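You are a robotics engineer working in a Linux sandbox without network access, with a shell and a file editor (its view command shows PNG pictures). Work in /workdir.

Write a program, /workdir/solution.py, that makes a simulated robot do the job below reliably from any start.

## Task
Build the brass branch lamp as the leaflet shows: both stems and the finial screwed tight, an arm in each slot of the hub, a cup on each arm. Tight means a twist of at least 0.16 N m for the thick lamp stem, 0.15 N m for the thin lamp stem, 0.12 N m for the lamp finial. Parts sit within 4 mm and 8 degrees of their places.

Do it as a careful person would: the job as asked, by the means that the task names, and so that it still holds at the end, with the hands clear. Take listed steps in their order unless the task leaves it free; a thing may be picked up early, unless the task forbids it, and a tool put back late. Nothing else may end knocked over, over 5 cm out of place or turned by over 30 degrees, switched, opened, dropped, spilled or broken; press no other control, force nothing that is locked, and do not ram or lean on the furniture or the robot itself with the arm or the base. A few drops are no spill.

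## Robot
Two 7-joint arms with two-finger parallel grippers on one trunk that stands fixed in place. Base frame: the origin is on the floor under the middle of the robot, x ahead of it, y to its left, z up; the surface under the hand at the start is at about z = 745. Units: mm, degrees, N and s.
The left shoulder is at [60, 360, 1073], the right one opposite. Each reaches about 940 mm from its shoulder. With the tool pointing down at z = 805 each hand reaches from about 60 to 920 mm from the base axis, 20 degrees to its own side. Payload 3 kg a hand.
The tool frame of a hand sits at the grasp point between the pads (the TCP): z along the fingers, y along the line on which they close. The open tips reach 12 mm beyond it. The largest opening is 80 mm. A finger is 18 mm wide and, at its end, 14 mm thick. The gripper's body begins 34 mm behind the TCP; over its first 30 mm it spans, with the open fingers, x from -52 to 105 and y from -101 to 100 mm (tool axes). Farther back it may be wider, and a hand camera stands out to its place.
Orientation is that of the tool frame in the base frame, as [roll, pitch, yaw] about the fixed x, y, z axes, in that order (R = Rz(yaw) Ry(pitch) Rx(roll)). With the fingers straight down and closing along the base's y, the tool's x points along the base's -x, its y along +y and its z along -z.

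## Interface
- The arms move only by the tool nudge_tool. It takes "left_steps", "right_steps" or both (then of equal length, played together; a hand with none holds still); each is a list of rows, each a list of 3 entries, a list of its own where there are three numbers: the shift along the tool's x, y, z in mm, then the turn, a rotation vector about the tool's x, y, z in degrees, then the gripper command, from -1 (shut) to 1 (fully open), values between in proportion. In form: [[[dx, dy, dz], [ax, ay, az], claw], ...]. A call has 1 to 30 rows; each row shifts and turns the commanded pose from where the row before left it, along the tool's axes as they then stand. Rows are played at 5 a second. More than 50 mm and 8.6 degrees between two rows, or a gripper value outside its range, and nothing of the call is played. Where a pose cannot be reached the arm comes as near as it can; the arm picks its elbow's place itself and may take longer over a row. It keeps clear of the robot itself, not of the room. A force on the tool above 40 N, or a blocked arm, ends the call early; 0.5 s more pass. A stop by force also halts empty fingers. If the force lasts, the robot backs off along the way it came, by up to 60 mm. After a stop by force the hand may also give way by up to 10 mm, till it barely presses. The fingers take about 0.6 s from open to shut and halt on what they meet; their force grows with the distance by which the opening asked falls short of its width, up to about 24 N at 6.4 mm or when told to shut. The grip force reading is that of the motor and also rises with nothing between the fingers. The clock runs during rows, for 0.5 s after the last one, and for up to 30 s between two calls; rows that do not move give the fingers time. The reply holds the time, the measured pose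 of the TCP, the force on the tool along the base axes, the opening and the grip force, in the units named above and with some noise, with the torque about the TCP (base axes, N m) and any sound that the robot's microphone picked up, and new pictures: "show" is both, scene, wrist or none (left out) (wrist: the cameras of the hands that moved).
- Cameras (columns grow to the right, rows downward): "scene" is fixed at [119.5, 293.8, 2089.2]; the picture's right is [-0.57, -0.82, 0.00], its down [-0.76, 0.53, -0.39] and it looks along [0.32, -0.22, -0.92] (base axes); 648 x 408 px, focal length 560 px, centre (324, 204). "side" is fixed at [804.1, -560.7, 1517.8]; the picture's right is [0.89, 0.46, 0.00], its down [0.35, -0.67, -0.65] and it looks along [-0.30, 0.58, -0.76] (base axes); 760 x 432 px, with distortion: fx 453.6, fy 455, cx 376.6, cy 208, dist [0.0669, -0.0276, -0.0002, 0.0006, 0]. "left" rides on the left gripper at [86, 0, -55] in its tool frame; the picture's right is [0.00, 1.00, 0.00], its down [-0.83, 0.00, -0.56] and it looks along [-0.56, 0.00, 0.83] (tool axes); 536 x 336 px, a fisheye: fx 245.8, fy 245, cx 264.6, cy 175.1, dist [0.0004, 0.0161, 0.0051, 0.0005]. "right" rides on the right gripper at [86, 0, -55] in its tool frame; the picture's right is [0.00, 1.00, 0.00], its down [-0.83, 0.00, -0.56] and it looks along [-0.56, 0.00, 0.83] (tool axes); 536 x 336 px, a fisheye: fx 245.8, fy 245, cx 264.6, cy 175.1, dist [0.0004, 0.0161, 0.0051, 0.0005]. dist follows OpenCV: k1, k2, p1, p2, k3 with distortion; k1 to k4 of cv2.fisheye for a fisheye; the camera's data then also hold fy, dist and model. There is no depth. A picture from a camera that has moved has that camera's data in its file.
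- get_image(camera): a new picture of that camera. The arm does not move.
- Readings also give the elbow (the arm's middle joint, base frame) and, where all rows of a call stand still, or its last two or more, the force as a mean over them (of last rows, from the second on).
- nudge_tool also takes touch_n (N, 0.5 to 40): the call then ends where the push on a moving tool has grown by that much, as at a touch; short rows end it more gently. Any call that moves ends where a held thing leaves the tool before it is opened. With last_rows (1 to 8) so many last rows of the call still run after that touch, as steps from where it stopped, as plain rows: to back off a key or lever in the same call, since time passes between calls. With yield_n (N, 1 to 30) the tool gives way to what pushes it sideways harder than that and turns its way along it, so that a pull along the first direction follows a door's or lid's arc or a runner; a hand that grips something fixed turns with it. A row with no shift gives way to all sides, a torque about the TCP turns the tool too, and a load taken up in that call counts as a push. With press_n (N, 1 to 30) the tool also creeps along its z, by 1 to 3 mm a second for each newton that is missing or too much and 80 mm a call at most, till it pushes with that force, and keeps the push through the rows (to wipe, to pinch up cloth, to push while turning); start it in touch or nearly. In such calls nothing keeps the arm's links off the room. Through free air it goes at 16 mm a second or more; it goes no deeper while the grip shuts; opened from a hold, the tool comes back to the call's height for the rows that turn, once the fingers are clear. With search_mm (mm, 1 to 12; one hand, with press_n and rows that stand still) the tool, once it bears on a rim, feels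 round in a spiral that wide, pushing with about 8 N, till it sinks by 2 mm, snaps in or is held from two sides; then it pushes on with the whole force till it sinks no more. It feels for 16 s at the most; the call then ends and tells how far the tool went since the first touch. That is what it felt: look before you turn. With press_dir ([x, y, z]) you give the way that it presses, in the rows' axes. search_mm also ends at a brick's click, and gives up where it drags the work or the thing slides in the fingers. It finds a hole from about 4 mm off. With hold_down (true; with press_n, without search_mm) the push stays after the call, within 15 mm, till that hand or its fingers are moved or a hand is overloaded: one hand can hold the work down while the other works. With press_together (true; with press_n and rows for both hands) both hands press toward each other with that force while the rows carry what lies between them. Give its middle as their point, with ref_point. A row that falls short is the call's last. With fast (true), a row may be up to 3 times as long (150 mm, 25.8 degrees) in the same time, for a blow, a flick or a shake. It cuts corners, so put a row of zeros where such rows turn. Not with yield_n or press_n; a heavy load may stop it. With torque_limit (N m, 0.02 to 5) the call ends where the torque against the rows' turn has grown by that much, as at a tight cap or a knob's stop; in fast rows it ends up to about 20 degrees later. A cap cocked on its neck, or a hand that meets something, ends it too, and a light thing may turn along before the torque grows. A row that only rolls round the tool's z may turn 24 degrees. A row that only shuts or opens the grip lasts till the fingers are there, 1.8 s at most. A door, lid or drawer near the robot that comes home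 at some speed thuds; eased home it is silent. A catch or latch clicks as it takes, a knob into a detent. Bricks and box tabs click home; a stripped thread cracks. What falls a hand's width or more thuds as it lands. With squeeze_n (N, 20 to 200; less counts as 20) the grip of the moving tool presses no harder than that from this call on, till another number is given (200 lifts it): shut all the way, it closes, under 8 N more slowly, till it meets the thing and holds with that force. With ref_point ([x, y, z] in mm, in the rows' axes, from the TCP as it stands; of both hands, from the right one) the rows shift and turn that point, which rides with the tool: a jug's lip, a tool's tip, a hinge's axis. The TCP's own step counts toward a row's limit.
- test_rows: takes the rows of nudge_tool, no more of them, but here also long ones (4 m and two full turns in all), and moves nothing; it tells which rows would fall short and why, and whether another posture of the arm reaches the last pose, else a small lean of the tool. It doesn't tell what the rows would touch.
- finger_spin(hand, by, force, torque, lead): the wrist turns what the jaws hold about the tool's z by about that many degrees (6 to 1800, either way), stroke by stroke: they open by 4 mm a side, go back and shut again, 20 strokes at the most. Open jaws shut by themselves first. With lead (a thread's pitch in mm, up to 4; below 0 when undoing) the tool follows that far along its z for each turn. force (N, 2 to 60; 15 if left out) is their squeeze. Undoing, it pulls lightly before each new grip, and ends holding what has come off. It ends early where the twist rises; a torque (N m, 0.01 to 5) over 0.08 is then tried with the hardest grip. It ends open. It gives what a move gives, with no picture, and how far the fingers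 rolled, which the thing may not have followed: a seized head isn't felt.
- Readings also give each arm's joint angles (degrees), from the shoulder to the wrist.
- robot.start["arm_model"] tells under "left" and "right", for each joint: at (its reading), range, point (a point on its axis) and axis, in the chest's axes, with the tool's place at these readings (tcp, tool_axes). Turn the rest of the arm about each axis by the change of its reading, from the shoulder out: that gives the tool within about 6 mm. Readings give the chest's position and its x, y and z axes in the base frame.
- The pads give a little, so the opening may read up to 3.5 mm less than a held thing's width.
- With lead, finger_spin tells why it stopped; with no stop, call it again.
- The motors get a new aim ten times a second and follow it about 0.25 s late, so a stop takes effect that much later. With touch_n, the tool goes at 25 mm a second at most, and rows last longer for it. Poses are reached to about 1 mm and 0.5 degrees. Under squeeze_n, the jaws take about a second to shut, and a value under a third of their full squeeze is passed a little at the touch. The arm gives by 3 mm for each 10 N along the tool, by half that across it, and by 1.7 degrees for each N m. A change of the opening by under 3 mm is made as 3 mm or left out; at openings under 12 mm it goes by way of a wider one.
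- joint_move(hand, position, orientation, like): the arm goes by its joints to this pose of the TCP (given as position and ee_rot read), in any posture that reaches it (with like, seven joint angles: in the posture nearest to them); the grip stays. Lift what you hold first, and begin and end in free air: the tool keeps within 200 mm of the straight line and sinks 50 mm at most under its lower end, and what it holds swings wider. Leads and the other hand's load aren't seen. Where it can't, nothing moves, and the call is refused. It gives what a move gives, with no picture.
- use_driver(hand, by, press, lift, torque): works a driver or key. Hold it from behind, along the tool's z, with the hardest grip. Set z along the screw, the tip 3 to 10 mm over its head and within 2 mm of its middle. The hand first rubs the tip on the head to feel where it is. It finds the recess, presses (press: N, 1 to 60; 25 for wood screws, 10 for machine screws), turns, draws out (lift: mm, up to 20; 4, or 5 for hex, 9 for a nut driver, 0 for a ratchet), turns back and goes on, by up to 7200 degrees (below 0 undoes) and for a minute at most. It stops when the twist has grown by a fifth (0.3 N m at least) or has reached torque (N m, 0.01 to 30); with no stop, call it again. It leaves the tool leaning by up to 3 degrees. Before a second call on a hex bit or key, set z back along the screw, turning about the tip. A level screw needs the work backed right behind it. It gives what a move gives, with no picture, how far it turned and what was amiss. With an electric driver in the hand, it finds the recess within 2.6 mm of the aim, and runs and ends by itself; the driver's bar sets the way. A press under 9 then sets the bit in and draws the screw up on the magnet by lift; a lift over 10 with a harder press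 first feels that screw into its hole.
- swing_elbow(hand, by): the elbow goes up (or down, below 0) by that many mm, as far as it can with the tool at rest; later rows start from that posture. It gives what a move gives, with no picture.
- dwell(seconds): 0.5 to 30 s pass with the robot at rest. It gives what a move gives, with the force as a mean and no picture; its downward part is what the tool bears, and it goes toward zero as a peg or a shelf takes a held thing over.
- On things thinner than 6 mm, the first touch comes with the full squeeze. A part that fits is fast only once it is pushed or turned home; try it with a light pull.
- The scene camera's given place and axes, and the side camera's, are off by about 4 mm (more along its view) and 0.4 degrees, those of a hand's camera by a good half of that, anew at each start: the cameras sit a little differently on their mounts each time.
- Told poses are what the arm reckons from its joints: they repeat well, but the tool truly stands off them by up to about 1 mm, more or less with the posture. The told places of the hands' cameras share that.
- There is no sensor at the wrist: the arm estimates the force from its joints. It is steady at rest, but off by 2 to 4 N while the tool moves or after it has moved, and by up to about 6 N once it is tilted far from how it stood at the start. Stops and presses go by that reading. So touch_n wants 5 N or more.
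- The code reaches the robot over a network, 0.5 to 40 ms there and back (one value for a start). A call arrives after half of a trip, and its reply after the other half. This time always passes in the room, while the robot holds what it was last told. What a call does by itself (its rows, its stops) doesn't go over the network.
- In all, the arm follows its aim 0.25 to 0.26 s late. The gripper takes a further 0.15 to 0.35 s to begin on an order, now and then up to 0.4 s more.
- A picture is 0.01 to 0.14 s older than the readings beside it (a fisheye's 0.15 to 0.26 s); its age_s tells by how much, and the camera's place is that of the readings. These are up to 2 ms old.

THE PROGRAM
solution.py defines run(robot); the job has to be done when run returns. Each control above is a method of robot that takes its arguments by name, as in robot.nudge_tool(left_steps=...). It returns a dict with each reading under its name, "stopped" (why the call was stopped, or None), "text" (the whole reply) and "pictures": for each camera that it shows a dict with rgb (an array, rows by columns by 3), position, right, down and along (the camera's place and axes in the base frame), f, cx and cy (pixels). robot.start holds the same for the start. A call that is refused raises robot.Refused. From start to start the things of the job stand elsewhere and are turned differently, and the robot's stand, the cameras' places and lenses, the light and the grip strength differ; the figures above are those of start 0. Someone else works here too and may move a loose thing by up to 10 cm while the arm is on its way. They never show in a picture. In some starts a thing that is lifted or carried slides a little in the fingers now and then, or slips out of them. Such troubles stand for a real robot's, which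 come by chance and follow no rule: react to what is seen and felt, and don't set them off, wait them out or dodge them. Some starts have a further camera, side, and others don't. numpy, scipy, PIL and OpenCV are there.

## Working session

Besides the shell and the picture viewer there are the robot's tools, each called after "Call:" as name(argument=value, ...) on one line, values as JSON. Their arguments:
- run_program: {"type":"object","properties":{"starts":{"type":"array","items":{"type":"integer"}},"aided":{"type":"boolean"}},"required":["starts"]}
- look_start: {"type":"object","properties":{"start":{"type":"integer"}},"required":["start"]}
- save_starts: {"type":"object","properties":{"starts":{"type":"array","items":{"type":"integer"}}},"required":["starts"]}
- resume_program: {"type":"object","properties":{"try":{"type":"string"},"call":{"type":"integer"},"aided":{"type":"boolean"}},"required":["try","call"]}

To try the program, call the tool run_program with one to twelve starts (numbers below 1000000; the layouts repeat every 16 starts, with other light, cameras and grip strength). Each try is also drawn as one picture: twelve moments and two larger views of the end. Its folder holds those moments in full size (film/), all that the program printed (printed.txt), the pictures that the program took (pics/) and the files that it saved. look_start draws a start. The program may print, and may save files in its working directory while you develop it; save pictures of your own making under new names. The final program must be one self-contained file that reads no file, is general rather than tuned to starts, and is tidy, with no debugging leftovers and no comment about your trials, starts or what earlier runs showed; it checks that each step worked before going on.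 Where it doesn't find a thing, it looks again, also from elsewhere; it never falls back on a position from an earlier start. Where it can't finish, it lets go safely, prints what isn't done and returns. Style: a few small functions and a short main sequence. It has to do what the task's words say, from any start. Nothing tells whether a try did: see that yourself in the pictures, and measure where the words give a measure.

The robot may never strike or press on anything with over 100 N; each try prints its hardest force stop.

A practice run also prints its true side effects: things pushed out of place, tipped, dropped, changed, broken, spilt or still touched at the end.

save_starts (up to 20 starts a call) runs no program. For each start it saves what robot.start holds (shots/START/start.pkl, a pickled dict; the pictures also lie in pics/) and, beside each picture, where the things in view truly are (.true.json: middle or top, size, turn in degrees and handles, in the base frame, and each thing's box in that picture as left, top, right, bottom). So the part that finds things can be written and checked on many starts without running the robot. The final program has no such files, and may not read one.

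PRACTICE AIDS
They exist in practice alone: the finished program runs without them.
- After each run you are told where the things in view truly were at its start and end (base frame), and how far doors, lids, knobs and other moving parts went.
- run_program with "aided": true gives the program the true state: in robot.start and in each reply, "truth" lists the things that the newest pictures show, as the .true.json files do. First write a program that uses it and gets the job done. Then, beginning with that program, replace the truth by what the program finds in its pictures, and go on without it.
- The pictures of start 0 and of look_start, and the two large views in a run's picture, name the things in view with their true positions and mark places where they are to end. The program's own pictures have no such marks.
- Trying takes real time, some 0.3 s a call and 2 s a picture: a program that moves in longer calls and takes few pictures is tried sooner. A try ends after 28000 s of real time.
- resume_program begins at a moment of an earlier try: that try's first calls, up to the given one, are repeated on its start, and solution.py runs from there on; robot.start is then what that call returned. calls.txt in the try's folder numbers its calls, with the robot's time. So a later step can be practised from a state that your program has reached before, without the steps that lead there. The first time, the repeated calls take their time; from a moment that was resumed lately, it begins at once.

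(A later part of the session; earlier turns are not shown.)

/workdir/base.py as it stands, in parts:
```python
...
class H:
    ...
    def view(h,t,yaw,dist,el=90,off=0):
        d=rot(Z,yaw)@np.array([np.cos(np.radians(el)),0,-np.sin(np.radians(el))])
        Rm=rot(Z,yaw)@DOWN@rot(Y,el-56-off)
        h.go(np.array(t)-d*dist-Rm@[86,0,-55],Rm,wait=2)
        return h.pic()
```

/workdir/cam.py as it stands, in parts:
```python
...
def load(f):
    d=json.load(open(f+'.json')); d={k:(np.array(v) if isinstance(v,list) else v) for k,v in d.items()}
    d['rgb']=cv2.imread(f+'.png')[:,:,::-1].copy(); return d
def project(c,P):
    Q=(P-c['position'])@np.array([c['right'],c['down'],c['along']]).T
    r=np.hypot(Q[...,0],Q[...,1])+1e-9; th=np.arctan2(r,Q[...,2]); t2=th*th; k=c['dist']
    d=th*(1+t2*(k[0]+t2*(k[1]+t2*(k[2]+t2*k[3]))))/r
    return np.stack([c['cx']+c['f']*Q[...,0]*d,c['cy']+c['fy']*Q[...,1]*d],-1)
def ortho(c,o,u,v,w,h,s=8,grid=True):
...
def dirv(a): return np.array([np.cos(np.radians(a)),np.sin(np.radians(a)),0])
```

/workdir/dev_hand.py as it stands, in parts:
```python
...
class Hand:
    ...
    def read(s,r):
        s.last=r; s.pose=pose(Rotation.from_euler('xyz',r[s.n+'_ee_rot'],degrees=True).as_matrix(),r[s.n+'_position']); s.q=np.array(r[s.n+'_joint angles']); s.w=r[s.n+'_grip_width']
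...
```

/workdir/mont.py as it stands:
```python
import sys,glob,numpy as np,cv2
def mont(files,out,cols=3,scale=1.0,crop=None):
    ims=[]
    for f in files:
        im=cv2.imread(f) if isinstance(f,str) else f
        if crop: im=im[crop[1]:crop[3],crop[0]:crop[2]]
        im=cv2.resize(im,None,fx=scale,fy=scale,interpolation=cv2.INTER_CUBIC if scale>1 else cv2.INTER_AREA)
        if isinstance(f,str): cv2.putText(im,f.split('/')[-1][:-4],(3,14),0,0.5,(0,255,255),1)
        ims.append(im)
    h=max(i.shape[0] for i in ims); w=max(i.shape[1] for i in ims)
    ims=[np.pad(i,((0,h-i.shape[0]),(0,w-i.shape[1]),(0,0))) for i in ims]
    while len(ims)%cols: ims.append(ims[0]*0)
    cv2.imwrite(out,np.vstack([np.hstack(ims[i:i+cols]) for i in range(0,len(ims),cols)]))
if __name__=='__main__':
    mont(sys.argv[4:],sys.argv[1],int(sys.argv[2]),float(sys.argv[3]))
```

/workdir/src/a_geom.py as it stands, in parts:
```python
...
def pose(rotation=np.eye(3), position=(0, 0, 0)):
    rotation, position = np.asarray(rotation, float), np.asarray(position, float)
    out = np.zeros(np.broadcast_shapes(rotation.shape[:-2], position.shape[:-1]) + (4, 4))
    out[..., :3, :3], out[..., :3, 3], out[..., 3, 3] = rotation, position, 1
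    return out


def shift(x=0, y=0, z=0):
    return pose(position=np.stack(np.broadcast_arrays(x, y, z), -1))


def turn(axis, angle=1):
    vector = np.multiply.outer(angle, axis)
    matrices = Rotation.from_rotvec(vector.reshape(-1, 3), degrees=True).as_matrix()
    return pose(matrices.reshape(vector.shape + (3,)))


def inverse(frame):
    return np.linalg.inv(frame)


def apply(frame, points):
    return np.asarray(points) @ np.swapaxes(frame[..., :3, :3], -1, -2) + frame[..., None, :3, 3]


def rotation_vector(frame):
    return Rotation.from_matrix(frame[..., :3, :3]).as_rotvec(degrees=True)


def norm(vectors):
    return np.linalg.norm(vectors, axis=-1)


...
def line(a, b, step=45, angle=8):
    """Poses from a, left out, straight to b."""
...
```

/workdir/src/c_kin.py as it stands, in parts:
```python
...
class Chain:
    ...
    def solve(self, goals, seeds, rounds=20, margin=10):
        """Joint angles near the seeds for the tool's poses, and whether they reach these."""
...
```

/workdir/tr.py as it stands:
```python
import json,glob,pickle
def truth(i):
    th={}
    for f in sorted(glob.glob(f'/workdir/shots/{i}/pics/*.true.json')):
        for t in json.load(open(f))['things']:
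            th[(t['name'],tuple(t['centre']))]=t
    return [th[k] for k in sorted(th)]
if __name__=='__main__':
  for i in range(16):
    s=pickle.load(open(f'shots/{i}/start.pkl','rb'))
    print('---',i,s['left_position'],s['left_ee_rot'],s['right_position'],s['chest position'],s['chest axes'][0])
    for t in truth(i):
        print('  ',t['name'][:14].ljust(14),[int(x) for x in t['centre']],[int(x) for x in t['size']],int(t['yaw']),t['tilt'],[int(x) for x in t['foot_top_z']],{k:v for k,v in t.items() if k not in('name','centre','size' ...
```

Call:
resume_program(try="014_start11", call=70, aided=true)

```text
start 11: the program ran to its end; ended at 156 s after 47 calls; force stops 0; side effects: none; picture: runs/015_start11/film.png
truly, at the start (base frame, mm): slotted lamp hub middle [718.0, -152.0, 764.0], turned -67.0 degrees; lamp arm middle [513.0, 274.0, 756.0], turned 84.0 degrees; lamp arm middle [540.0, 214.0, 767.0], turned -133.0 degrees; lamp arm middle [518.0, 143.0, 756.0], turned -4.0 degrees; lamp arm middle [716.0, 227.0, 776.0], turned -90.0 degrees; lamp arm middle [771.0, 227.0, 776.0], turned -90.0 degrees; wick cup middle [523.0, -169.0, 766.0], turned 80.0 degrees; wick cup middle [654.0, -304.0, 766.0], turned -161.0 degrees; wick cup middle [762.0, -234.0, 766.0], turned -127.0 degrees; wick cup middle [567.0, -323.0, 766.0], turned 65.0 degrees; wick cup middle [752.0, -315.0, 766.0], turned 125.0 degrees; top dish middle [596.0, 366.0, 765.0], turned -111.0 degrees; thick lamp stem middle [571.0, -101.0, 798.0], turned -90.0 degrees; thin lamp stem middle [631.0, -161.0, 800.0], turned -90.0 degrees; lamp finial middle [612.0, -92.0, 765.0], turned 39.0 degrees; lamp foot middle [691.0, 29.0, 773.0], turned -90.0 degrees
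truly, at the end (base frame, mm): slotted lamp hub middle [691.0, 28.0, 856.0], turned -77.0 degrees; lamp arm middle [513.0, 274.0, 756.0], turned 84.0 degrees; lamp arm middle [540.0, 214.0, 767.0], turned -133.0 degrees; lamp arm middle [517.0, 143.0, 756.0], turned -4.0 degrees; lamp arm middle [716.0, 227.0, 776.0], turned -90.0 degrees; lamp arm middle [771.0, 227.0, 776.0], turned -90.0 degrees; wick cup middle [523.0, -169.0, 766.0], turned 80.0 degrees; wick cup middle [654.0, -304.0, 766.0], turned -161.0 degrees; wick cup middle [762.0, -234.0, 766.0], turned -127.0 degrees; wick cup middle [567.0, -323.0, 766.0], turned 65.0 degrees; wick cup middle [752.0, -315.0, 766.0], turned 125.0 degrees; top dish middle [596.0, 366.0, 765.0], turned -111.0 degrees; thick lamp stem middle [692.0, 28.0, 830.0], turned 28.0 degrees; thin lamp stem middle [692.0, 28.0, 914.0], turned -134.0 degrees; lamp finial middle [612.0, -92.0, 765.0], turned 39.0 degrees; lamp foot middle [692.0, 28.0, 773.0], turned -176.0 degrees
```

```bash
cd /workdir; cut -c1-225 runs/015_start11/log.txt | grep -v "^grip\|planned" | sed 's/q \[[^]]*\]//; s/\[691, 28, [0-9]*\], //g'
```

```text
twist r t 119.3 [690.2  28.4 933.3] [180.0, 0.0, -52.0] F [0.2, 1.0, 0.0] [-0.48, 0.06, 0.01] w 32.3 0.1   
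twist r t 121.3 [690.3  28.7 933.3] [180.0, 0.0, -67.1] F [-1.0, 2.2, 0.4] [-0.34, -0.2, 0.18] w 21.3 37.6   
   T [('hub', -67, 0), ('thick', 37, 0), ('thin ', -81, 0), ('foot', -147, 0)]
twist r t 122.5 [690.4  28.7 933.3] [180.0, 0.1, -82.4] F [1.5, 4.9, 0.6] [-0.29, -0.14, -0.09] w 21.3 36.9   
   T [('hub', -67, 0), ('thick', 37, 0), ('thin ', -96, 0), ('foot', -147, 0)]
twist r t 123.6 [690.6  28.7 933.2] [-180.0, 0.2, -97.4] F [2.1, 4.8, 0.0] [-0.21, -0.25, 0.17] w 21.3 36.9   
   T [('hub', [690, 28, 856], -67, 0), ('thick', 37, 0), ('thin ', -111, 0), ('foot', -147, 0)]
twist r t 124.8 [690.5  27.9 933.2] [-180.0, 0.3, -111.7] F [0.4, 2.0, 0.4] [-0.29, -0.18, 0.19] w 21.3 36.9   
   T [('hub', -67, 0), ('thick', 37, 0), ('thin ', -120, 0), ('foot', -147, 0)]
twist r t 125.9 [690.8  27.9 933.1] [179.9, 0.2, -127.1] F [-0.1, 0.9, 0.4] [-0.06, 0.0, 0.09] w 21.2 37.0   
   T [('hub', -67, 0), ('thick', 37, 0), ('thin ', -124, 0), ('foot', -148, 0)]
twist r t 127.0 [690.8  28.  933. ] [179.9, 0.2, -141.9] F [0.0, 0.8, -0.1] [-0.44, 0.14, 0.36] w 21.2 36.9   
   T [('hub', -67, 0), ('thick', 37, 0), ('thin ', -124, 0), ('foot', -148, 0)]
twist r t 128.2 [690.9  28.1 932.9] [179.9, -0.2, -156.8] F [-0.1, 1.4, 0.9] [-0.24, -0.31, 0.22] w 21.2 36.9   
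   T [('hub', -67, 0), ('thick', 37, 0), ('thin ', -124, 0), ('foot', -148, 0)]
twist r t 129.3 [690.7  28.  932.8] [179.9, -0.2, -171.5] F [-1.5, 0.9, 0.6] [-0.26, -0.17, 0.52] w 21.3 37.1   
   T [('hub', -67, 0), ('thick', 37, 0), ('thin ', -124, 0), ('foot', -148, 0)]
twist r t 130.5 [690.9  28.  932.7] [179.9, -0.2, 173.3] F [-0.7, 1.1, 0.4] [-0.3, -0.15, 0.26] w 21.3 37.0   
   T [('hub', -67, 0), ('thick', 37, 0), ('thin ', -124, 0), ('foot', -148, 0)]
twist r t 131.6 [691.   27.9 932.7] [179.8, -0.2, 158.1] F [0.2, 2.2, 1.0] [-0.4, -0.25, 0.11] w 21.3 37.1   
   T [('hub', [690, 28, 856], -67, 0), ('thick', 37, 0), ('thin ', -124, 0), ('foot', -148, 0)]
 r t 133.7 [690.7  27.9 992.5] [179.8, -0.2, 158.1] F [-1.3, 2.2, -1.4] [-0.39, -0.33, -0.07] w 40.3 0.1   
travel3 r t 134.9 [ 560.7 -250.6 1019.5] [179.5, 0.1, -179.6] F [0.4, 1.5, 1.4] [-0.23, -0.08, 0.17] w 40.3 0.1   
 l t 135.8 [ 691.1  160.4 1011.8] [-179.9, 44.9, 90.2] F [4.9, -2.7, 1.1] [0.51, 0.28, -0.46] w 80.0 0.0   
travel9 l t 138.2 [675.1 116.2 923.5] [178.9, -69.9, -78.8] F [3.1, 1.9, 0.0] [0.09, -0.02, -0.51] w 80.0 0.0   
 l t 139.1 [675.5 115.9 863.6] [-179.6, -70.0, -80.5] F [4.2, -0.1, 1.4] [0.28, 0.1, -0.5] w 80.0 0.0   
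 l t 140.6 [690.1  31.6 862.6] [-180.0, -69.8, -80.0] F [5.1, 1.5, 0.4] [0.16, 0.15, -0.57] w 80.0 0.1   
 l t 143.6 [690.7  31.8 863.1] [180.0, -69.5, -82.0] F [3.3, 1.8, 0.8] [0.28, 0.04, -0.06] w 59.3 37.2   
   T [('hub', -69, 0), ('thick', 35, 0), ('thin ', -126, 0), ('foot', -149, 0)]
 l t 144.7 [690.5  31.1 862.9] [-179.9, -69.8, -85.4] F [2.4, 0.3, -0.4] [0.15, 0.16, -0.11] w 59.4 36.3   
   T [('hub', [691, 27, 856], -72, 0), ('thick', 32, 0), ('thin ', -129, 0), ('foot', -153, 0)]
 l t 146.1 [691.1  32.1 863.1] [180.0, -69.5, -89.0] F [3.8, 2.9, 1.2] [0.27, 0.01, 0.27] w 59.4 37.2   
   T [('hub', [691, 29, 856], -76, 0), ('thick', [691, 29, 830], 28, 0), ('thin ', [691, 29, 914], -133, 0), ('foot', [691, 29, 773], -156, 0)]
 l t 147.8 [692.2  31.6 863. ] [-179.9, -69.7, -99.3] F [4.3, 1.3, 3.3] [0.31, 0.06, 0.1] w 59.3 37.3   
   T [('hub', -86, 0), ('thick', 18, 0), ('thin ', -143, 0), ('foot', -166, 0)]
 l t 149.6 [692.9  31.8 863. ] [-179.8, -69.8, -109.4] F [3.2, 2.6, 1.9] [0.08, 0.18, 0.17] w 59.3 36.9   
   T [('hub', -96, 0), ('thick', [692, 28, 830], 8, 0), ('thin ', [692, 28, 914], -153, 0), ('foot', [692, 28, 773], -176, 0)]
 l t 151.3 [692.4  31.7 863.1] [-179.7, -70.0, -100.7] F [7.2, 3.0, 1.8] [0.11, 0.18, -0.65] w 59.3 37.0   
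   T [('hub', -87, 0), ('thick', [692, 28, 830], 17, 0), ('thin ', [692, 28, 914], -144, 0), ('foot', [692, 28, 773], -176, 0)]
 l t 153.0 [691.6  31.8 862.9] [-179.6, -70.2, -90.7] F [7.7, 0.9, 0.6] [0.1, 0.11, -0.57] w 59.3 36.7   
   T [('hub', -77, 0), ('thick', [692, 28, 830], 27, 0), ('thin ', [692, 28, 914], -134, 0), ('foot', [692, 28, 773], -176, 0)]
 l t 155.9 [676.4 115.8 863.3] [-179.6, -70.0, -80.3] F [4.4, 0.1, 0.5] [0.17, 0.01, -0.5] w 80.0 0.1   
```

```bash
cd /workdir
cat > t3.py <<'EOF'
import glob,cv2,numpy as np
from mont import mont
ims=[]
for s in (1,2,4,6,7,8,9,11,12,13,14,15):
  for cam in ('left','right'):
    H=np.zeros((200,200))
    for f in sorted(glob.glob(f'runs/010_start{s}/pics/0*_{cam}.png'))[1:]:
        im=cv2.GaussianBlur(cv2.imread(f).astype('f'),(0,0),0.8)+1
        ok=im.max(2)>25
        a=(im[...,2]/im[...,1])[ok]; b=(im[...,0]/im[...,1])[ok]
        H+=np.histogram2d(b,a,200,[[0,1.25],[0,2.5]])[0]
    im=cv2.applyColorMap(np.clip(np.log1p(H)*30,0,255).astype('uint8'),cv2.COLORMAP_INFERNO)
    for y in (.25,.5,.75,1): cv2.line(im,(0,int(y*160)),(200,int(y*160)),(90,90,90))
    for x in (.5,1,1.5,2): cv2.line(im,(int(x*80),0),(int(x*80),200),(90,90,90))
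    cv2.putText(im,f'{s}{cam[0]}',(2,12),0,.45,(255,255,255)); ims.append(im)
mont(ims,'v/a.png',6,1.2)
EOF
python3 t3.py
```

```text
(no output)
```

View /workdir/v/a.png

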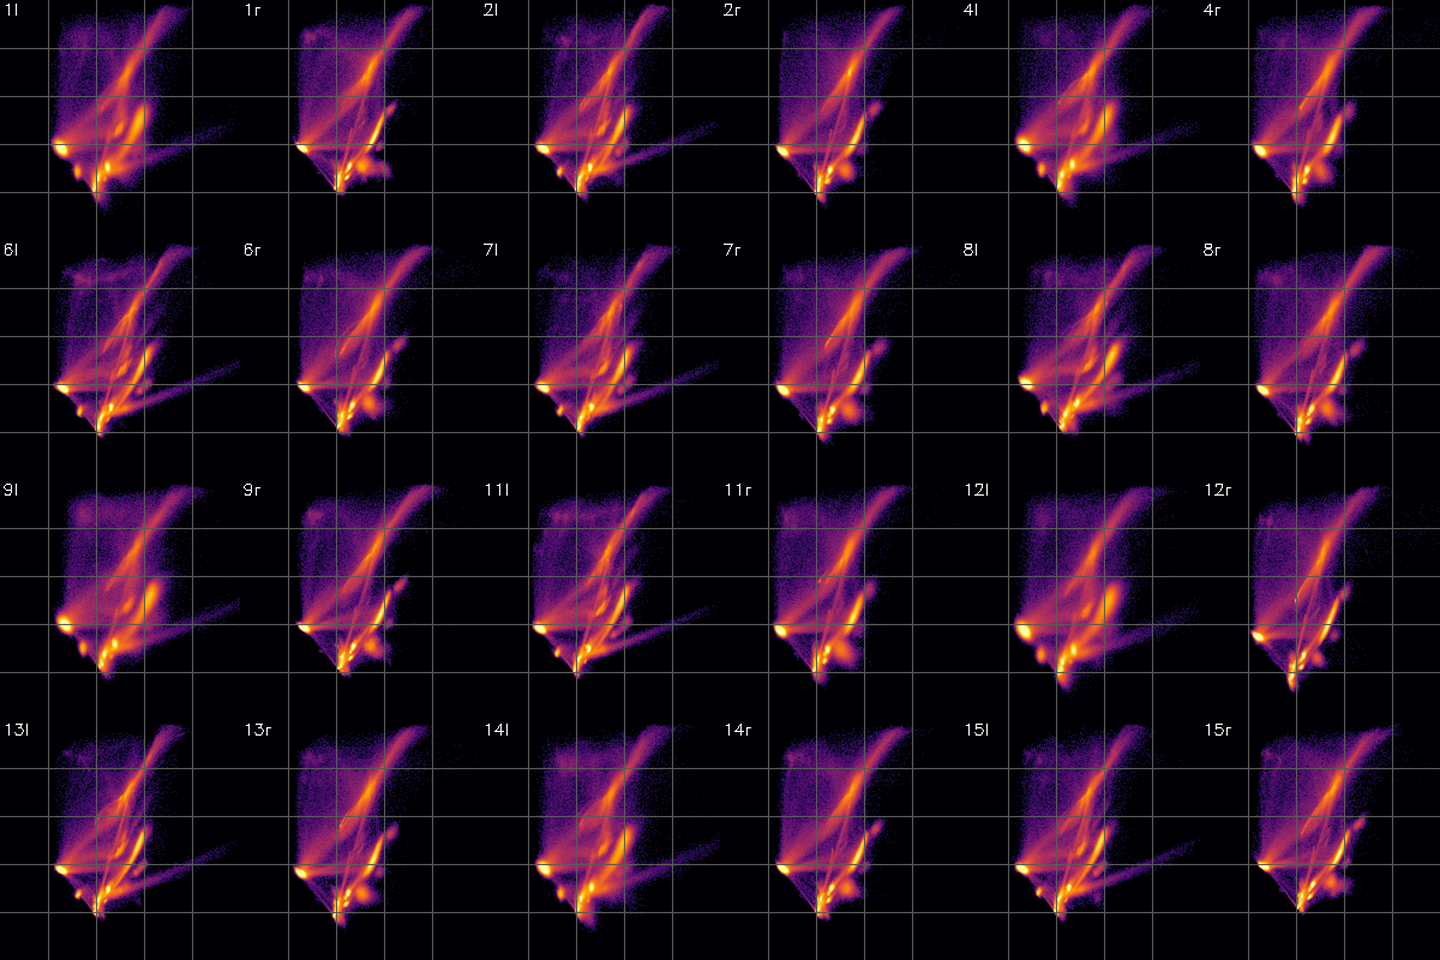

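```bash
cd /workdir && cat > t1.py <<'EOF'
from cam import *
from mont import mont
import json
P='runs/003_start0/pics/'
a=ortho(load(P+'006_right'),[624,-163,770],dirv(101),dirv(191),55,25,s=7)
b=ortho(load(P+'013_right'),[571,-40,765.5],dirv(-154),dirv(-64),55,25,s=7)
c=ortho(load(P+'020_right'),[559,-95,765],dirv(-114),dirv(-24),55,25,s=7)
d=ortho(load(P+'051_left'),[541,164,757],dirv(100),dirv(190),55,30,s=7)
mont([a,b,c,d],'v/a.png',2)
mont([P+x+'.png' for x in ('027_right','030_right','034_right','039_right','042_right','046_right','069_left','072_left','077_left','082_left','085_left','062_left')],'v/b.png',3,1.4,crop=(90,40,450,280))
EOF
python3 t1.py
```

```text
(no output)
```

View /workdir/v/a.png

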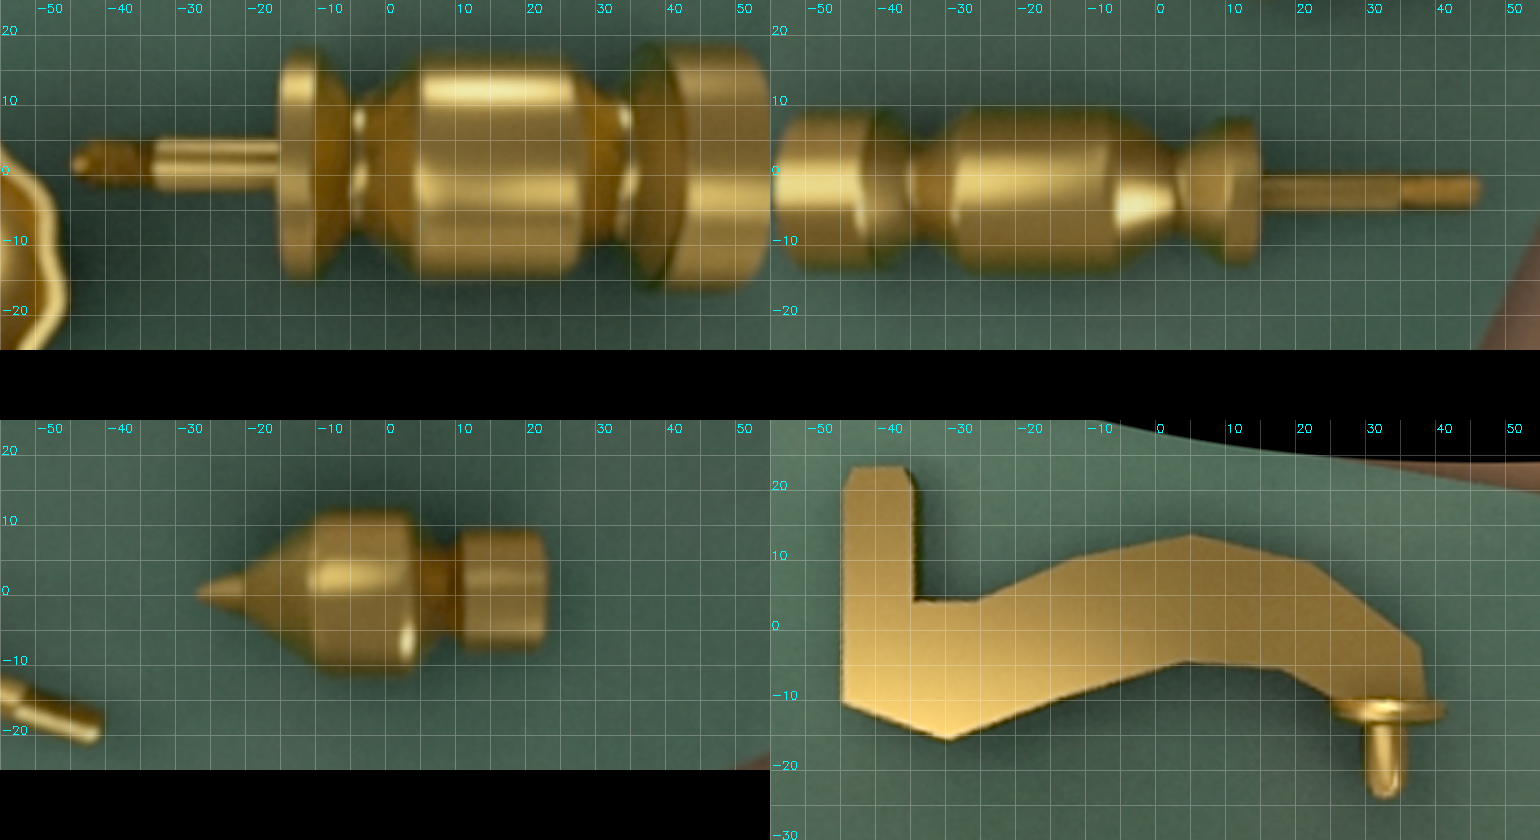

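View /workdir/v/b.png

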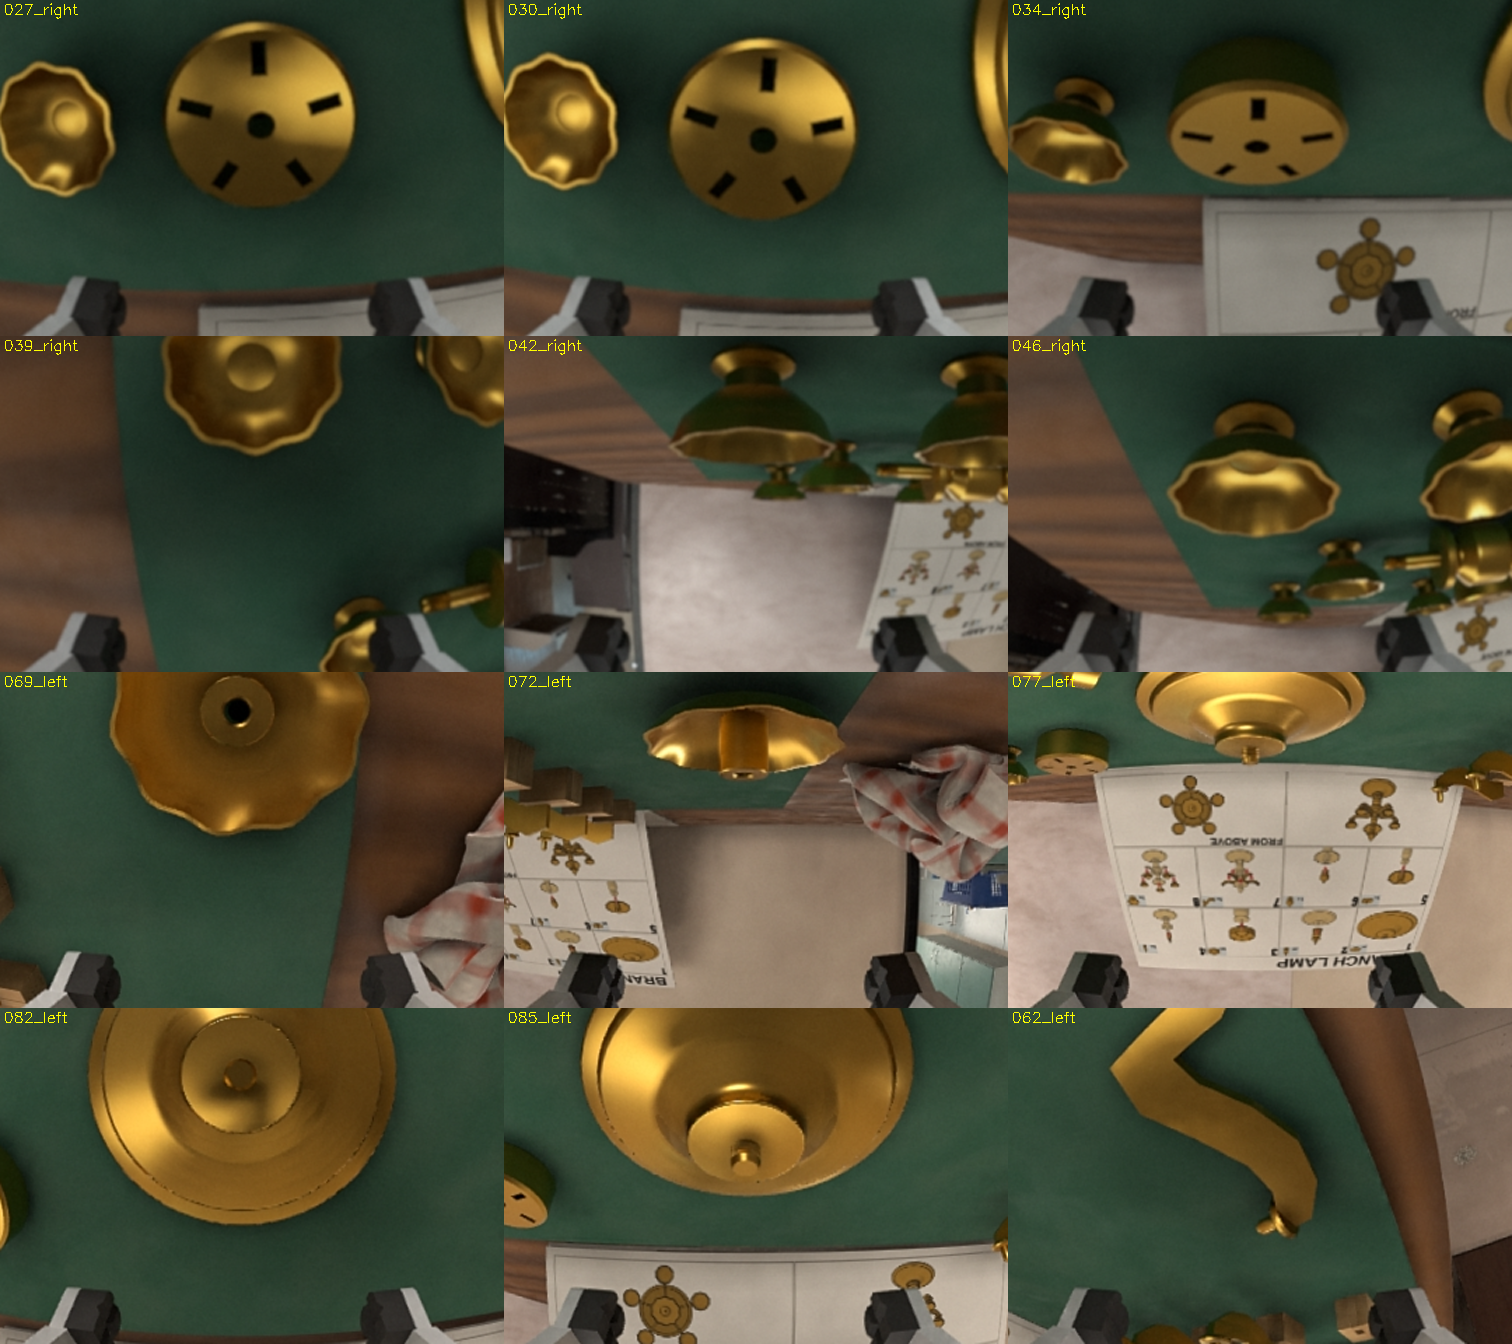

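```bash
cd /workdir && cat > t1.py <<'EOF'
from cam import *
P='runs/003_start0/pics/'
import glob
for f,o in (('runs/010_start4/pics/006_left',None),):
    pass
from tr import truth
for st,fs,name,z in ((0,[P+'027_right',P+'030_right'],'cup',780),(4,['runs/010_start4/pics/006_left','runs/010_start4/pics/005_left'],'dish',768),(4,['runs/010_start4/pics/001_right'],'cup',780)):
  for f in fs:
    c=load(f)
    ts=sorted([t for t in truth(st) if name in t['name']],key=lambda t:np.linalg.norm(np.array(t['centre'])-c['position']))
    t=ts[0]; a=np.radians(np.arange(360)); r=np.arange(10,45,.1)
    Pp=np.array([*t['centre'][:2],z])+r[None,:,None]*np.stack([np.cos(a),np.sin(a),0*a],1)[:,None]
    uv=project(c,Pp).astype('f'); im=cv2.remap(c['rgb'].astype('f'),uv[...,0],uv[...,1],1)
    m=(im[...,0]>im[...,1]*.95)&(im[...,2]<.62*im[...,1]); R=10+.1*m.sum(1); F=np.fft.rfft(R)/180
    print(name,t['yaw'],R.mean().round(2),np.abs(F[1:22]).round(2), np.degrees(-np.angle(F[10]))/10,np.degrees(-np.angle(F[8]))/8)
EOF
python3 t1.py
```

```text
cup 16.0 22.87 [3.94 0.83 0.6  0.51 0.43 0.36 0.29 0.29 0.53 0.15 0.2  0.12 0.12 0.09
 0.07 0.03 0.03 0.04 0.05 0.04 0.05] -4.183147432163308 4.467562837372991
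cup 16.0 23.0 [3.89 0.79 0.57 0.5  0.46 0.4  0.31 0.29 0.57 0.18 0.18 0.11 0.1  0.06
 0.04 0.03 0.03 0.06 0.06 0.06 0.07] -3.2132867884113514 3.229449932988404
dish 82.0 37.02 [1.99 0.13 0.1  0.03 0.01 0.05 0.03 0.06 0.27 0.98 0.27 0.01 0.04 0.02
 0.03 0.02 0.03 0.02 0.   0.01 0.04] -7.11209456074117 16.718912030683953
dish 82.0 37.13 [1.19 0.14 0.15 0.11 0.16 0.08 0.09 0.08 0.18 1.02 0.18 0.04 0.03 0.02
 0.02 0.01 0.01 0.05 0.04 0.03 0.02] -7.382537810409984 -14.060996540268036
cup -90.0 23.02 [2.35 0.9  0.88 0.76 0.76 0.64 0.59 0.51 0.55 0.51 0.28 0.11 0.07 0.11
 0.08 0.12 0.13 0.12 0.12 0.08 0.07] 1.4389716210279921 -4.226932965805691
```

```bash
cd /workdir && cat > src/b_vision.py <<'EOF'


# ---------------------------------------------------------------- pictures

class View:
    """One picture of a hand camera, with the hands that it shows blanked out."""

    def __init__(self, picture, hand=None, blanked=()):
        self.hand = hand
        self.told = pose(np.transpose([picture[k] for k in ("right", "down", "along")]), picture["position"])
        self.focal = np.array([picture["f"], picture["fy"]])
        self.centre = np.array([picture["cx"], picture["cy"]])
        self.bend = np.r_[picture["dist"][3::-1], 1]
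        rgb = cv2.GaussianBlur(picture["rgb"].astype(np.float32), (0, 0), 0.5)
        red, green, blue = cv2.split(rgb + 3)
        brass = (np.minimum(0.58 * green, 0.8 * green - 0.21 * red) - blue) / green
        self.layers = np.dstack([rgb, np.clip(0.5 + brass / 0.2, 0, 1)])
        rows, columns = np.indices(green.shape)
        self.open = (np.hypot(columns - self.centre[0], rows - self.centre[1]) < 1.12 * self.focal[0]).astype(np.uint8)
        self.open[[0, 1, -2, -1]] = self.open[:, [0, 1, -2, -1]] = 0
        for corners in blanked:
            self.blank(corners)

    @property
    def frame(self):
        return self.told @ self.hand.camera_error

    def project(self, points):
        frame = self.frame
        local = (points - frame[:3, 3]) @ frame[:3, :3]
        off = np.hypot(local[..., 0], local[..., 1]) + 1e-9
        angle = np.arctan2(off, local[..., 2])
        scale = angle * np.polyval(self.bend, np.minimum(angle, 1.4) ** 2) / off
        return self.centre + self.focal * local[..., :2] * scale[..., None]

    def blank(self, corners):
        if ((corners - self.frame[:3, 3]) @ self.frame[:3, 2]).min() > 0:
            cv2.fillConvexPoly(self.open, cv2.convexHull(np.rint(self.project(corners)).astype(np.int32)), 0)

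    def sample(self, pixels, layers=None):
        layers = self.layers if layers is None else layers
        return cv2.remap(layers, pixels.astype(np.float32), None, cv2.INTER_LINEAR)


def outline(view, shape, place):
    """Points on the outline of a shape, in its own frame, and their outward normals in the picture."""
    pixels = view.project(apply(place, shape.corners)).astype(np.float32)
    hulls = [first + cv2.convexHull(pixels[first:last], returnPoints=False)[:, 0] for first, last in shape.spans]
    tail, head = np.concatenate(hulls), np.concatenate([np.roll(hull, -1) for hull in hulls])
    run = pixels[head] - pixels[tail]
    length = norm(run) + 1e-9
    normals = run[:, ::-1] * [1, -1] / length[:, None]
    ends = np.cumsum(length)
    marks = np.arange(0.1, ends[-1], max(2, ends[-1] / 900))
    edge = np.searchsorted(ends, marks)
    share = ((ends[edge] - marks) / length[edge])[:, None]
    spots = pixels[head[edge]] - share * run[edge]
    beyond = (spots + 0.2 * normals[edge]) @ normals.T - (pixels[tail] * normals).sum(1)
    starts = np.cumsum([0] + [len(hull) for hull in hulls[:-1]])
    keep = np.maximum.reduceat(beyond, starts, axis=1).min(1) > 0
    keep &= view.sample(spots[None], view.open)[0] > 0
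    edge, share = edge[keep], share[keep]
    outline.last = tail[edge], head[edge], share   #DEV
    return share * shape.corners[tail[edge]] + (1 - share) * shape.corners[head[edge]], normals[edge]


def find_edges(view, pixels, normals, reach):
    """How far along each normal the brass ends, how plain that edge is, and whether brass goes on there."""
    offsets = np.arange(-reach - 2, reach + 2.1, 0.5)
    profile = view.sample(pixels[:, None] + offsets[:, None] * normals[:, None])
    change = profile[:, 5:-3, :3] - profile[:, 3:-5, :3]
    gleam = change @ BRASS_COLOUR
    change = np.sqrt(np.maximum((change ** 2).sum(2) - 0.9 * gleam ** 2, 0))
    brass = profile[..., 3]
    step = np.maximum(brass[:, :-8], brass[:, 2:-6]) - np.minimum(brass[:, 8:], brass[:, 6:-2])
    score = change / (change.max(1, keepdims=True) + 1e-6) * np.clip(2 * step - 0.4, 0, 1)
    score /= 1 + (offsets[4:-4] / (1.5 * reach)) ** 2
    best = np.clip(score.argmax(1), 1, score.shape[1] - 2)
    rows = np.arange(len(best))
    before, peak, after = (score[rows, best + i] for i in (-1, 0, 1))
    fine = np.clip((after - before) / (2 * (2 * peak - before - after) + 1e-6), -1, 1)
    middle = len(offsets) // 2
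    return offsets[4 + best] + 0.5 * fine, peak > 0.3, brass[:, middle - 3:middle + 5].min(1) > 0.5


def measure(view, shape, place, reach):
    """Weighted errors of a shape's outline, their slopes and points, and the outline's support and length."""
    local, normals = outline(view, shape, place)
    if not len(local):
        return np.zeros(0), np.zeros((0, 3)), local, 0, 0
    points = apply(place, local)
    pixels = view.project(points + np.vstack([np.zeros(3), 0.1 * np.eye(3)])[:, None])
    error, plain, hidden = find_edges(view, pixels[0], normals, reach)
    weight = plain / np.sqrt(1 + (error / (0.22 * reach)) ** 2) / (EDGE_NOISE * (0.4 + 0.2 * reach))
    weight *= np.clip(1.2 - np.abs(error) / reach, 0, 0.5) * 2
    slopes = ((pixels[1:] - pixels[0]) * normals).sum(2).T / 0.1
    good = plain & (np.abs(error) < 1.3)
    measure.last = pixels[0], normals, error, weight   #DEV
    return weight * error, weight[:, None] * slopes, points, good.sum(), (good | ~hidden).sum()


def twist_slopes(slopes, points, frame):
    """The slopes for shifts along and turns about a frame's axes."""
    turns = np.radians(np.cross(points - frame[:3, 3], slopes))
    return np.hstack([slopes @ frame[:3, :3], turns @ frame[:3, :3]])


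def twist(change):
    return shift(*change[:3]) @ turn(change[3:])


def fit(shape, guess, views, doubt, axes=np.eye(4), reaches=(8, 6, 4, 3, 3)):
    """Fits a shape's outline to the views; returns its pose and the share of the outline that matches.

    doubt is the guess's uncertainty along and about the axes.
    """
    pivot = pose(axes[:3, :3], apply(guess, shape.middle)[0])
    prior, change, place = np.diag(np.array(doubt, float) ** -2), np.zeros(6), guess
    for reach in reaches:
        errors, slopes, points, good, seen = zip(*[measure(view, shape, place, reach) for view in views])
        slopes = twist_slopes(np.vstack(slopes), np.vstack(points), pose(axes[:3, :3], pivot[:3, 3] + pivot[:3, :3] @ change[:3]))
        change += np.linalg.solve(slopes.T @ slopes + prior, slopes.T @ np.concatenate(errors) - prior @ change)
        place = pivot @ twist(change) @ inverse(pivot) @ guess
    return place, sum(good) / (sum(seen) + 8)
EOF
cat > dev_shapes.py <<'EOF'
BRASS_COLOUR = np.array([0.76, 0.6, 0.25])
EDGE_NOISE=1.0
class Shape:
    def __init__(s,pieces):
        s.pieces=pieces; s.corners=np.vstack(pieces); e=np.cumsum([len(p) for p in pieces]); s.spans=list(zip(e-[len(p) for p in pieces],e))
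        s.middle=(s.corners.min(0)+s.corners.max(0))/2
def ring(r,z,lobe=0,n=None):
    n=n or 40
    a=np.arange(n)*2*np.pi/n; r=r+lobe*np.cos(10*a)
    return np.stack([r*np.cos(a),r*np.sin(a),z+0*a],1)
def lathe(*groups,n=None):
    return [np.vstack([ring(*p,n=n) for p in g]) for g in groups]
def plate(pts,t): return np.array([(u,y,v) for u,v in pts for y in (-t/2,t/2)])
PAR=dict(
 thick=dict(r0=18,z1=10,rn=9.5,z2=16,r1=16,z3=22,z4=44,rm=9.5,z5=51,r2=17,z6=56,z7=60,rs=3.8,z8=79,rt=3.2,z9=90),
 thin=dict(r0=12,z1=10,rn=7,z2=17,r1=12.5,z3=24,z4=45,rm=6,z5=53,r2=11,z6=60,z7=64,rs=2.8,z8=84,rt=2.4,z9=94),
 finial=dict(r0=9,z1=11,rn=6,z2=14,r1=12.5,z3=19,z4=31,rm=3,z5=41,rt=.7,z9=48),
 hub=dict(r0=30,z1=20,r1=28,z9=22),
 dish=dict(r0=20,r1=30,z1=7,r2=36,z2=15,lobe=1,rb=9,z9=24),
 cup=dict(r0=10,z0=1.5,rn=6.5,z1=4,z2=8,r1=13,z3=12,r2=19,z4=19,r3=22,z9=27,lobe=.6),
 foot=dict(r0=66,z1=4,r1=61,z2=8,r2=40,z3=14,rn=15,z4=26,rb=18,z5=28,z6=32,rs=4.5,z9=41,ra=66),
 arm=dict(t=4.2,u0=-43,u1=-33.5,vb=-22.5,vc=-19.5,c=1.2,v0=10,u2=-28.5,v2=15,u3=-13.5,v3=9.3,u4=4.4,v4=4.2,u5=17.5,v5=5.5,u6=24.5,v6=9.3,u7=37,u8=36.3,v8=2.3,u9=21.5,v9=-9.3,ua=5,va=-13,ub=-11.3,vbb=-9.8,uc=-24.5,vs=-4,up=32,rd=8,vd=12.3,rp=3,vp=20.5,vt=23,rq=1.5),
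)
def build(k,p):
    from types import SimpleNamespace as N
    p=N(**p)
    if k in('thick','thin'):
        P=lathe([(p.r0,0),(p.r0,p.z1),(p.rn,p.z2)],[(p.rn,p.z2),(p.r1,p.z3),(p.r1,p.z4),(p.rm,p.z5)],[(p.rm,p.z5),(p.r2,p.z6),(p.r2,p.z7)],n=24)+lathe([(p.rs,p.z7),(p.rs,p.z8)],[(p.rt,p.z8),(p.rt,p.z9)],n=12)
    if k=='finial': P=lathe([(p.r0,0),(p.r0,p.z1),(p.rn,p.z2)],[(p.rn,p.z2),(p.r1,p.z3),(p.r1,p.z4),(p.rm,p.z5)],n=24)+lathe([(p.rm,p.z5),(p.rt,p.z9)],n=12)
    if k=='hub': P=lathe([(p.r0,0),(p.r0,p.z1),(p.r1,p.z9)])
    if k=='dish': P=lathe([(p.r0,0),(p.r1,p.z1,p.lobe/2),(p.r2,p.z2,p.lobe)],[(p.rb,0),(p.rb,p.z9)])
    if k=='cup': P=lathe([(p.r0,0),(p.r0,p.z0),(p.rn,p.z1)],[(p.rn,p.z1),(p.rn,p.z2)],n=20)+lathe([(p.rn,p.z2),(p.r1,p.z3),(p.r2,p.z4,p.lobe/2),(p.r3,p.z9,p.lobe)])
    if k=='foot': P=lathe([(p.ra,0),(p.r0,p.z1),(p.r1,p.z2),(p.r2,p.z3)],n=60)+lathe([(p.r2,p.z3),(p.rn,p.z4)],[(p.rn,p.z4),(p.rb,p.z5),(p.rb,p.z6)],n=24)+lathe([(p.rs,p.z6),(p.rs,p.z9)],n=12)
    if k=='arm':
        P=[plate(q,p.t) for q in ([(p.u0,p.vs),(p.u0,p.vc),(p.u0+p.c,p.vb),(p.u1-p.c,p.vb),(p.u1,p.vc),(p.u1,p.vs)],
           [(p.u0,p.vs),(p.u0,p.v0),(p.u2,p.v2),(p.u3,p.v3),(p.uc,p.vs)],
           [(p.uc,p.vs),(p.u3,p.v3),(p.u4,p.v4),(p.ua,p.va),(p.ub,p.vbb)],
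           [(p.u4,p.v4),(p.u5,p.v5),(p.u9,p.v9),(p.ua,p.va)],
           [(p.u5,p.v5),(p.u6,p.v6),(p.u7,p.v6),(p.u8,p.v8),(p.u9,p.v9)])]
        P+=[q+[p.up,0,0] for q in lathe([(p.rd,p.v6),(p.rd,p.vd)],[(p.rp,p.vd),(p.rp,p.vp),(p.rq,p.vt)],n=16)]
    return Shape(P)
SHAPES={k:build(k,p) for k,p in PAR.items()}
def box(x,y,z): return np.array([(a,b,c) for a in x for b in y for c in z],float)
def finger_boxes(w,m=2):
    out=[]
    for s in (-1,1):
        out+= [box((-9-m,9+m),(s*(w/2-m),s*(w/2+15+m)),(-8-m,12+m)), np.vstack([box((-10-m,10+m),(s*(w/2+6-m),s*(w/2+15+m)),(-7,-7)),box((-11-m,11+m),(s*(w/2+13-m),s*(w/2+27+m)),(-22,-36))])]
    return out
class Cam:
    def __init__(s): s.camera_error=np.eye(4)
MOUNT=pose(np.transpose([[0,1,0],[-0.829,0,-0.559],[-0.559,0,0.829]]),[86,0,-55])
import json
def loadview(f,cam,w=80):
    d=json.load(open(f+'.json')); d['rgb']=cv2.imread(f+'.png')[:,:,::-1].copy()
    v=View(d,cam); T=v.told@inverse(MOUNT); v.name=f
    for b in finger_boxes(w)+[box((-28,28),(y,y+20),(-34,-60)) for y in range(-100,100,20)]: v.blank(apply(T,b))
    return v
def draw(v,items,s=3,roi=None,reach=3):
    im=cv2.resize((255*(np.clip(v.layers[...,2::-1],0,255)/255)**.7*(0.6+0.4*v.open[...,None])).astype('uint8'),None,fx=s,fy=s,interpolation=cv2.INTER_CUBIC)
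    for sh,T in items:
        if not measure(v,sh,T,reach)[0].size: continue
        px,n,e,w=measure.last
        for p,nn,ee,ww in zip(px,n,e,w):
            cv2.circle(im,tuple(np.rint((p+.5)*s-.5).astype(int)),1 if s>2 else 0,(255,255,0) if ww>0 and abs(ee)<1.3 else (0,0,255),-1)
    if roi is not None:
        c=np.rint(v.project(np.array(roi[0],float))*s).astype(int); h=roi[1]
        im=np.pad(im,((1000,1000),(1000,1000),(0,0)))[c[1]+1000-h:c[1]+1000+h,c[0]+1000-h:c[0]+1000+h]
    return im
np.set_printoptions(precision=2,suppress=True,linewidth=170)
EOF
cat > t1.py <<'EOF'
exec(open('src/a_geom.py').read()+open('src/b_vision.py').read()+open('dev_shapes.py').read())
from mont import mont
P='runs/003_start0/pics/'
cams={'left':Cam(),'right':Cam()}
V=lambda *n:[loadview(P+x,cams[x[4:]]) for x in n]
def lying(k,c,a): return shift(*c)@turn(Z,a)@turn(Y,90)@shift(*-SHAPES[k].middle)
items=[('thick',lying('thick',[624,-163,770],-79),V('006_right','009_right')),
('thin',lying('thin',[571,-40,765],-154),V('013_right','016_right')),
('finial',lying('finial',[559,-95,765],66),V('020_right','023_right')),
('hub',shift(741,-61,753),V('027_right','030_right','034_right')),
('cup',shift(551,-275,753),V('042_right','046_right','039_right')),
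('arm',shift(541,164,758)@turn(Z,100)@turn(X,90),V('051_left','054_left','058_left','062_left')),
('dish',shift(597,439,753),V('069_left','072_left')),
('foot',shift(691,79,753),V('077_left','082_left','085_left'))]
ims=[]
for k,T,vs in items:
    t=time.time(); T2,q=fit(SHAPES[k],T,vs,[5,5,5,5,5,20],reaches=(14,10,8,6,4,3,3)); print(k,q,apply(T2,SHAPES[k].middle),rotation_vector(T2@inverse(T)),time.time()-t)
    for v in vs[:2]: ims.append(draw(v,[(SHAPES[k],T2)],s=2,roi=(apply(T2,SHAPES[k].middle)[0],200)))
mont(ims,'v/a.png',4)
EOF
python3 t1.py
```

```text
thick 0.6363636363636364 [[ 622.44 -161.27  770.22]] [-0.09 -0.09 -0.13] 0.01893329620361328
thin 0.7897310513447433 [[570.74 -37.2  761.76]] [0.78 2.25 0.05] 0.019513368606567383
finial 0.8719723183391004 [[560.32 -93.3  764.  ]] [-0.08  2.29  1.05] 0.012974262237548828
hub 0.9452495974235104 [[739.77 -58.53 763.32]] [0.18 2.28 3.62] 0.02028179168701172
cup 0.8135964912280702 [[ 549.28 -272.63  765.81]] [0.79 2.24 2.02] 0.020567893981933594
arm 0.5748847926267281 [[541.71 162.47 759.14]] [ 1.01 -1.92  0.27] 0.03883051872253418
dish 0.8314285714285714 [[597.64 436.98 764.09]] [ -1.11   1.36 -11.33] 0.015090465545654297
foot 0.7493261455525606 [[690.87  76.85 774.94]] [0.56 0.5  1.52] 0.028858661651611328
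```

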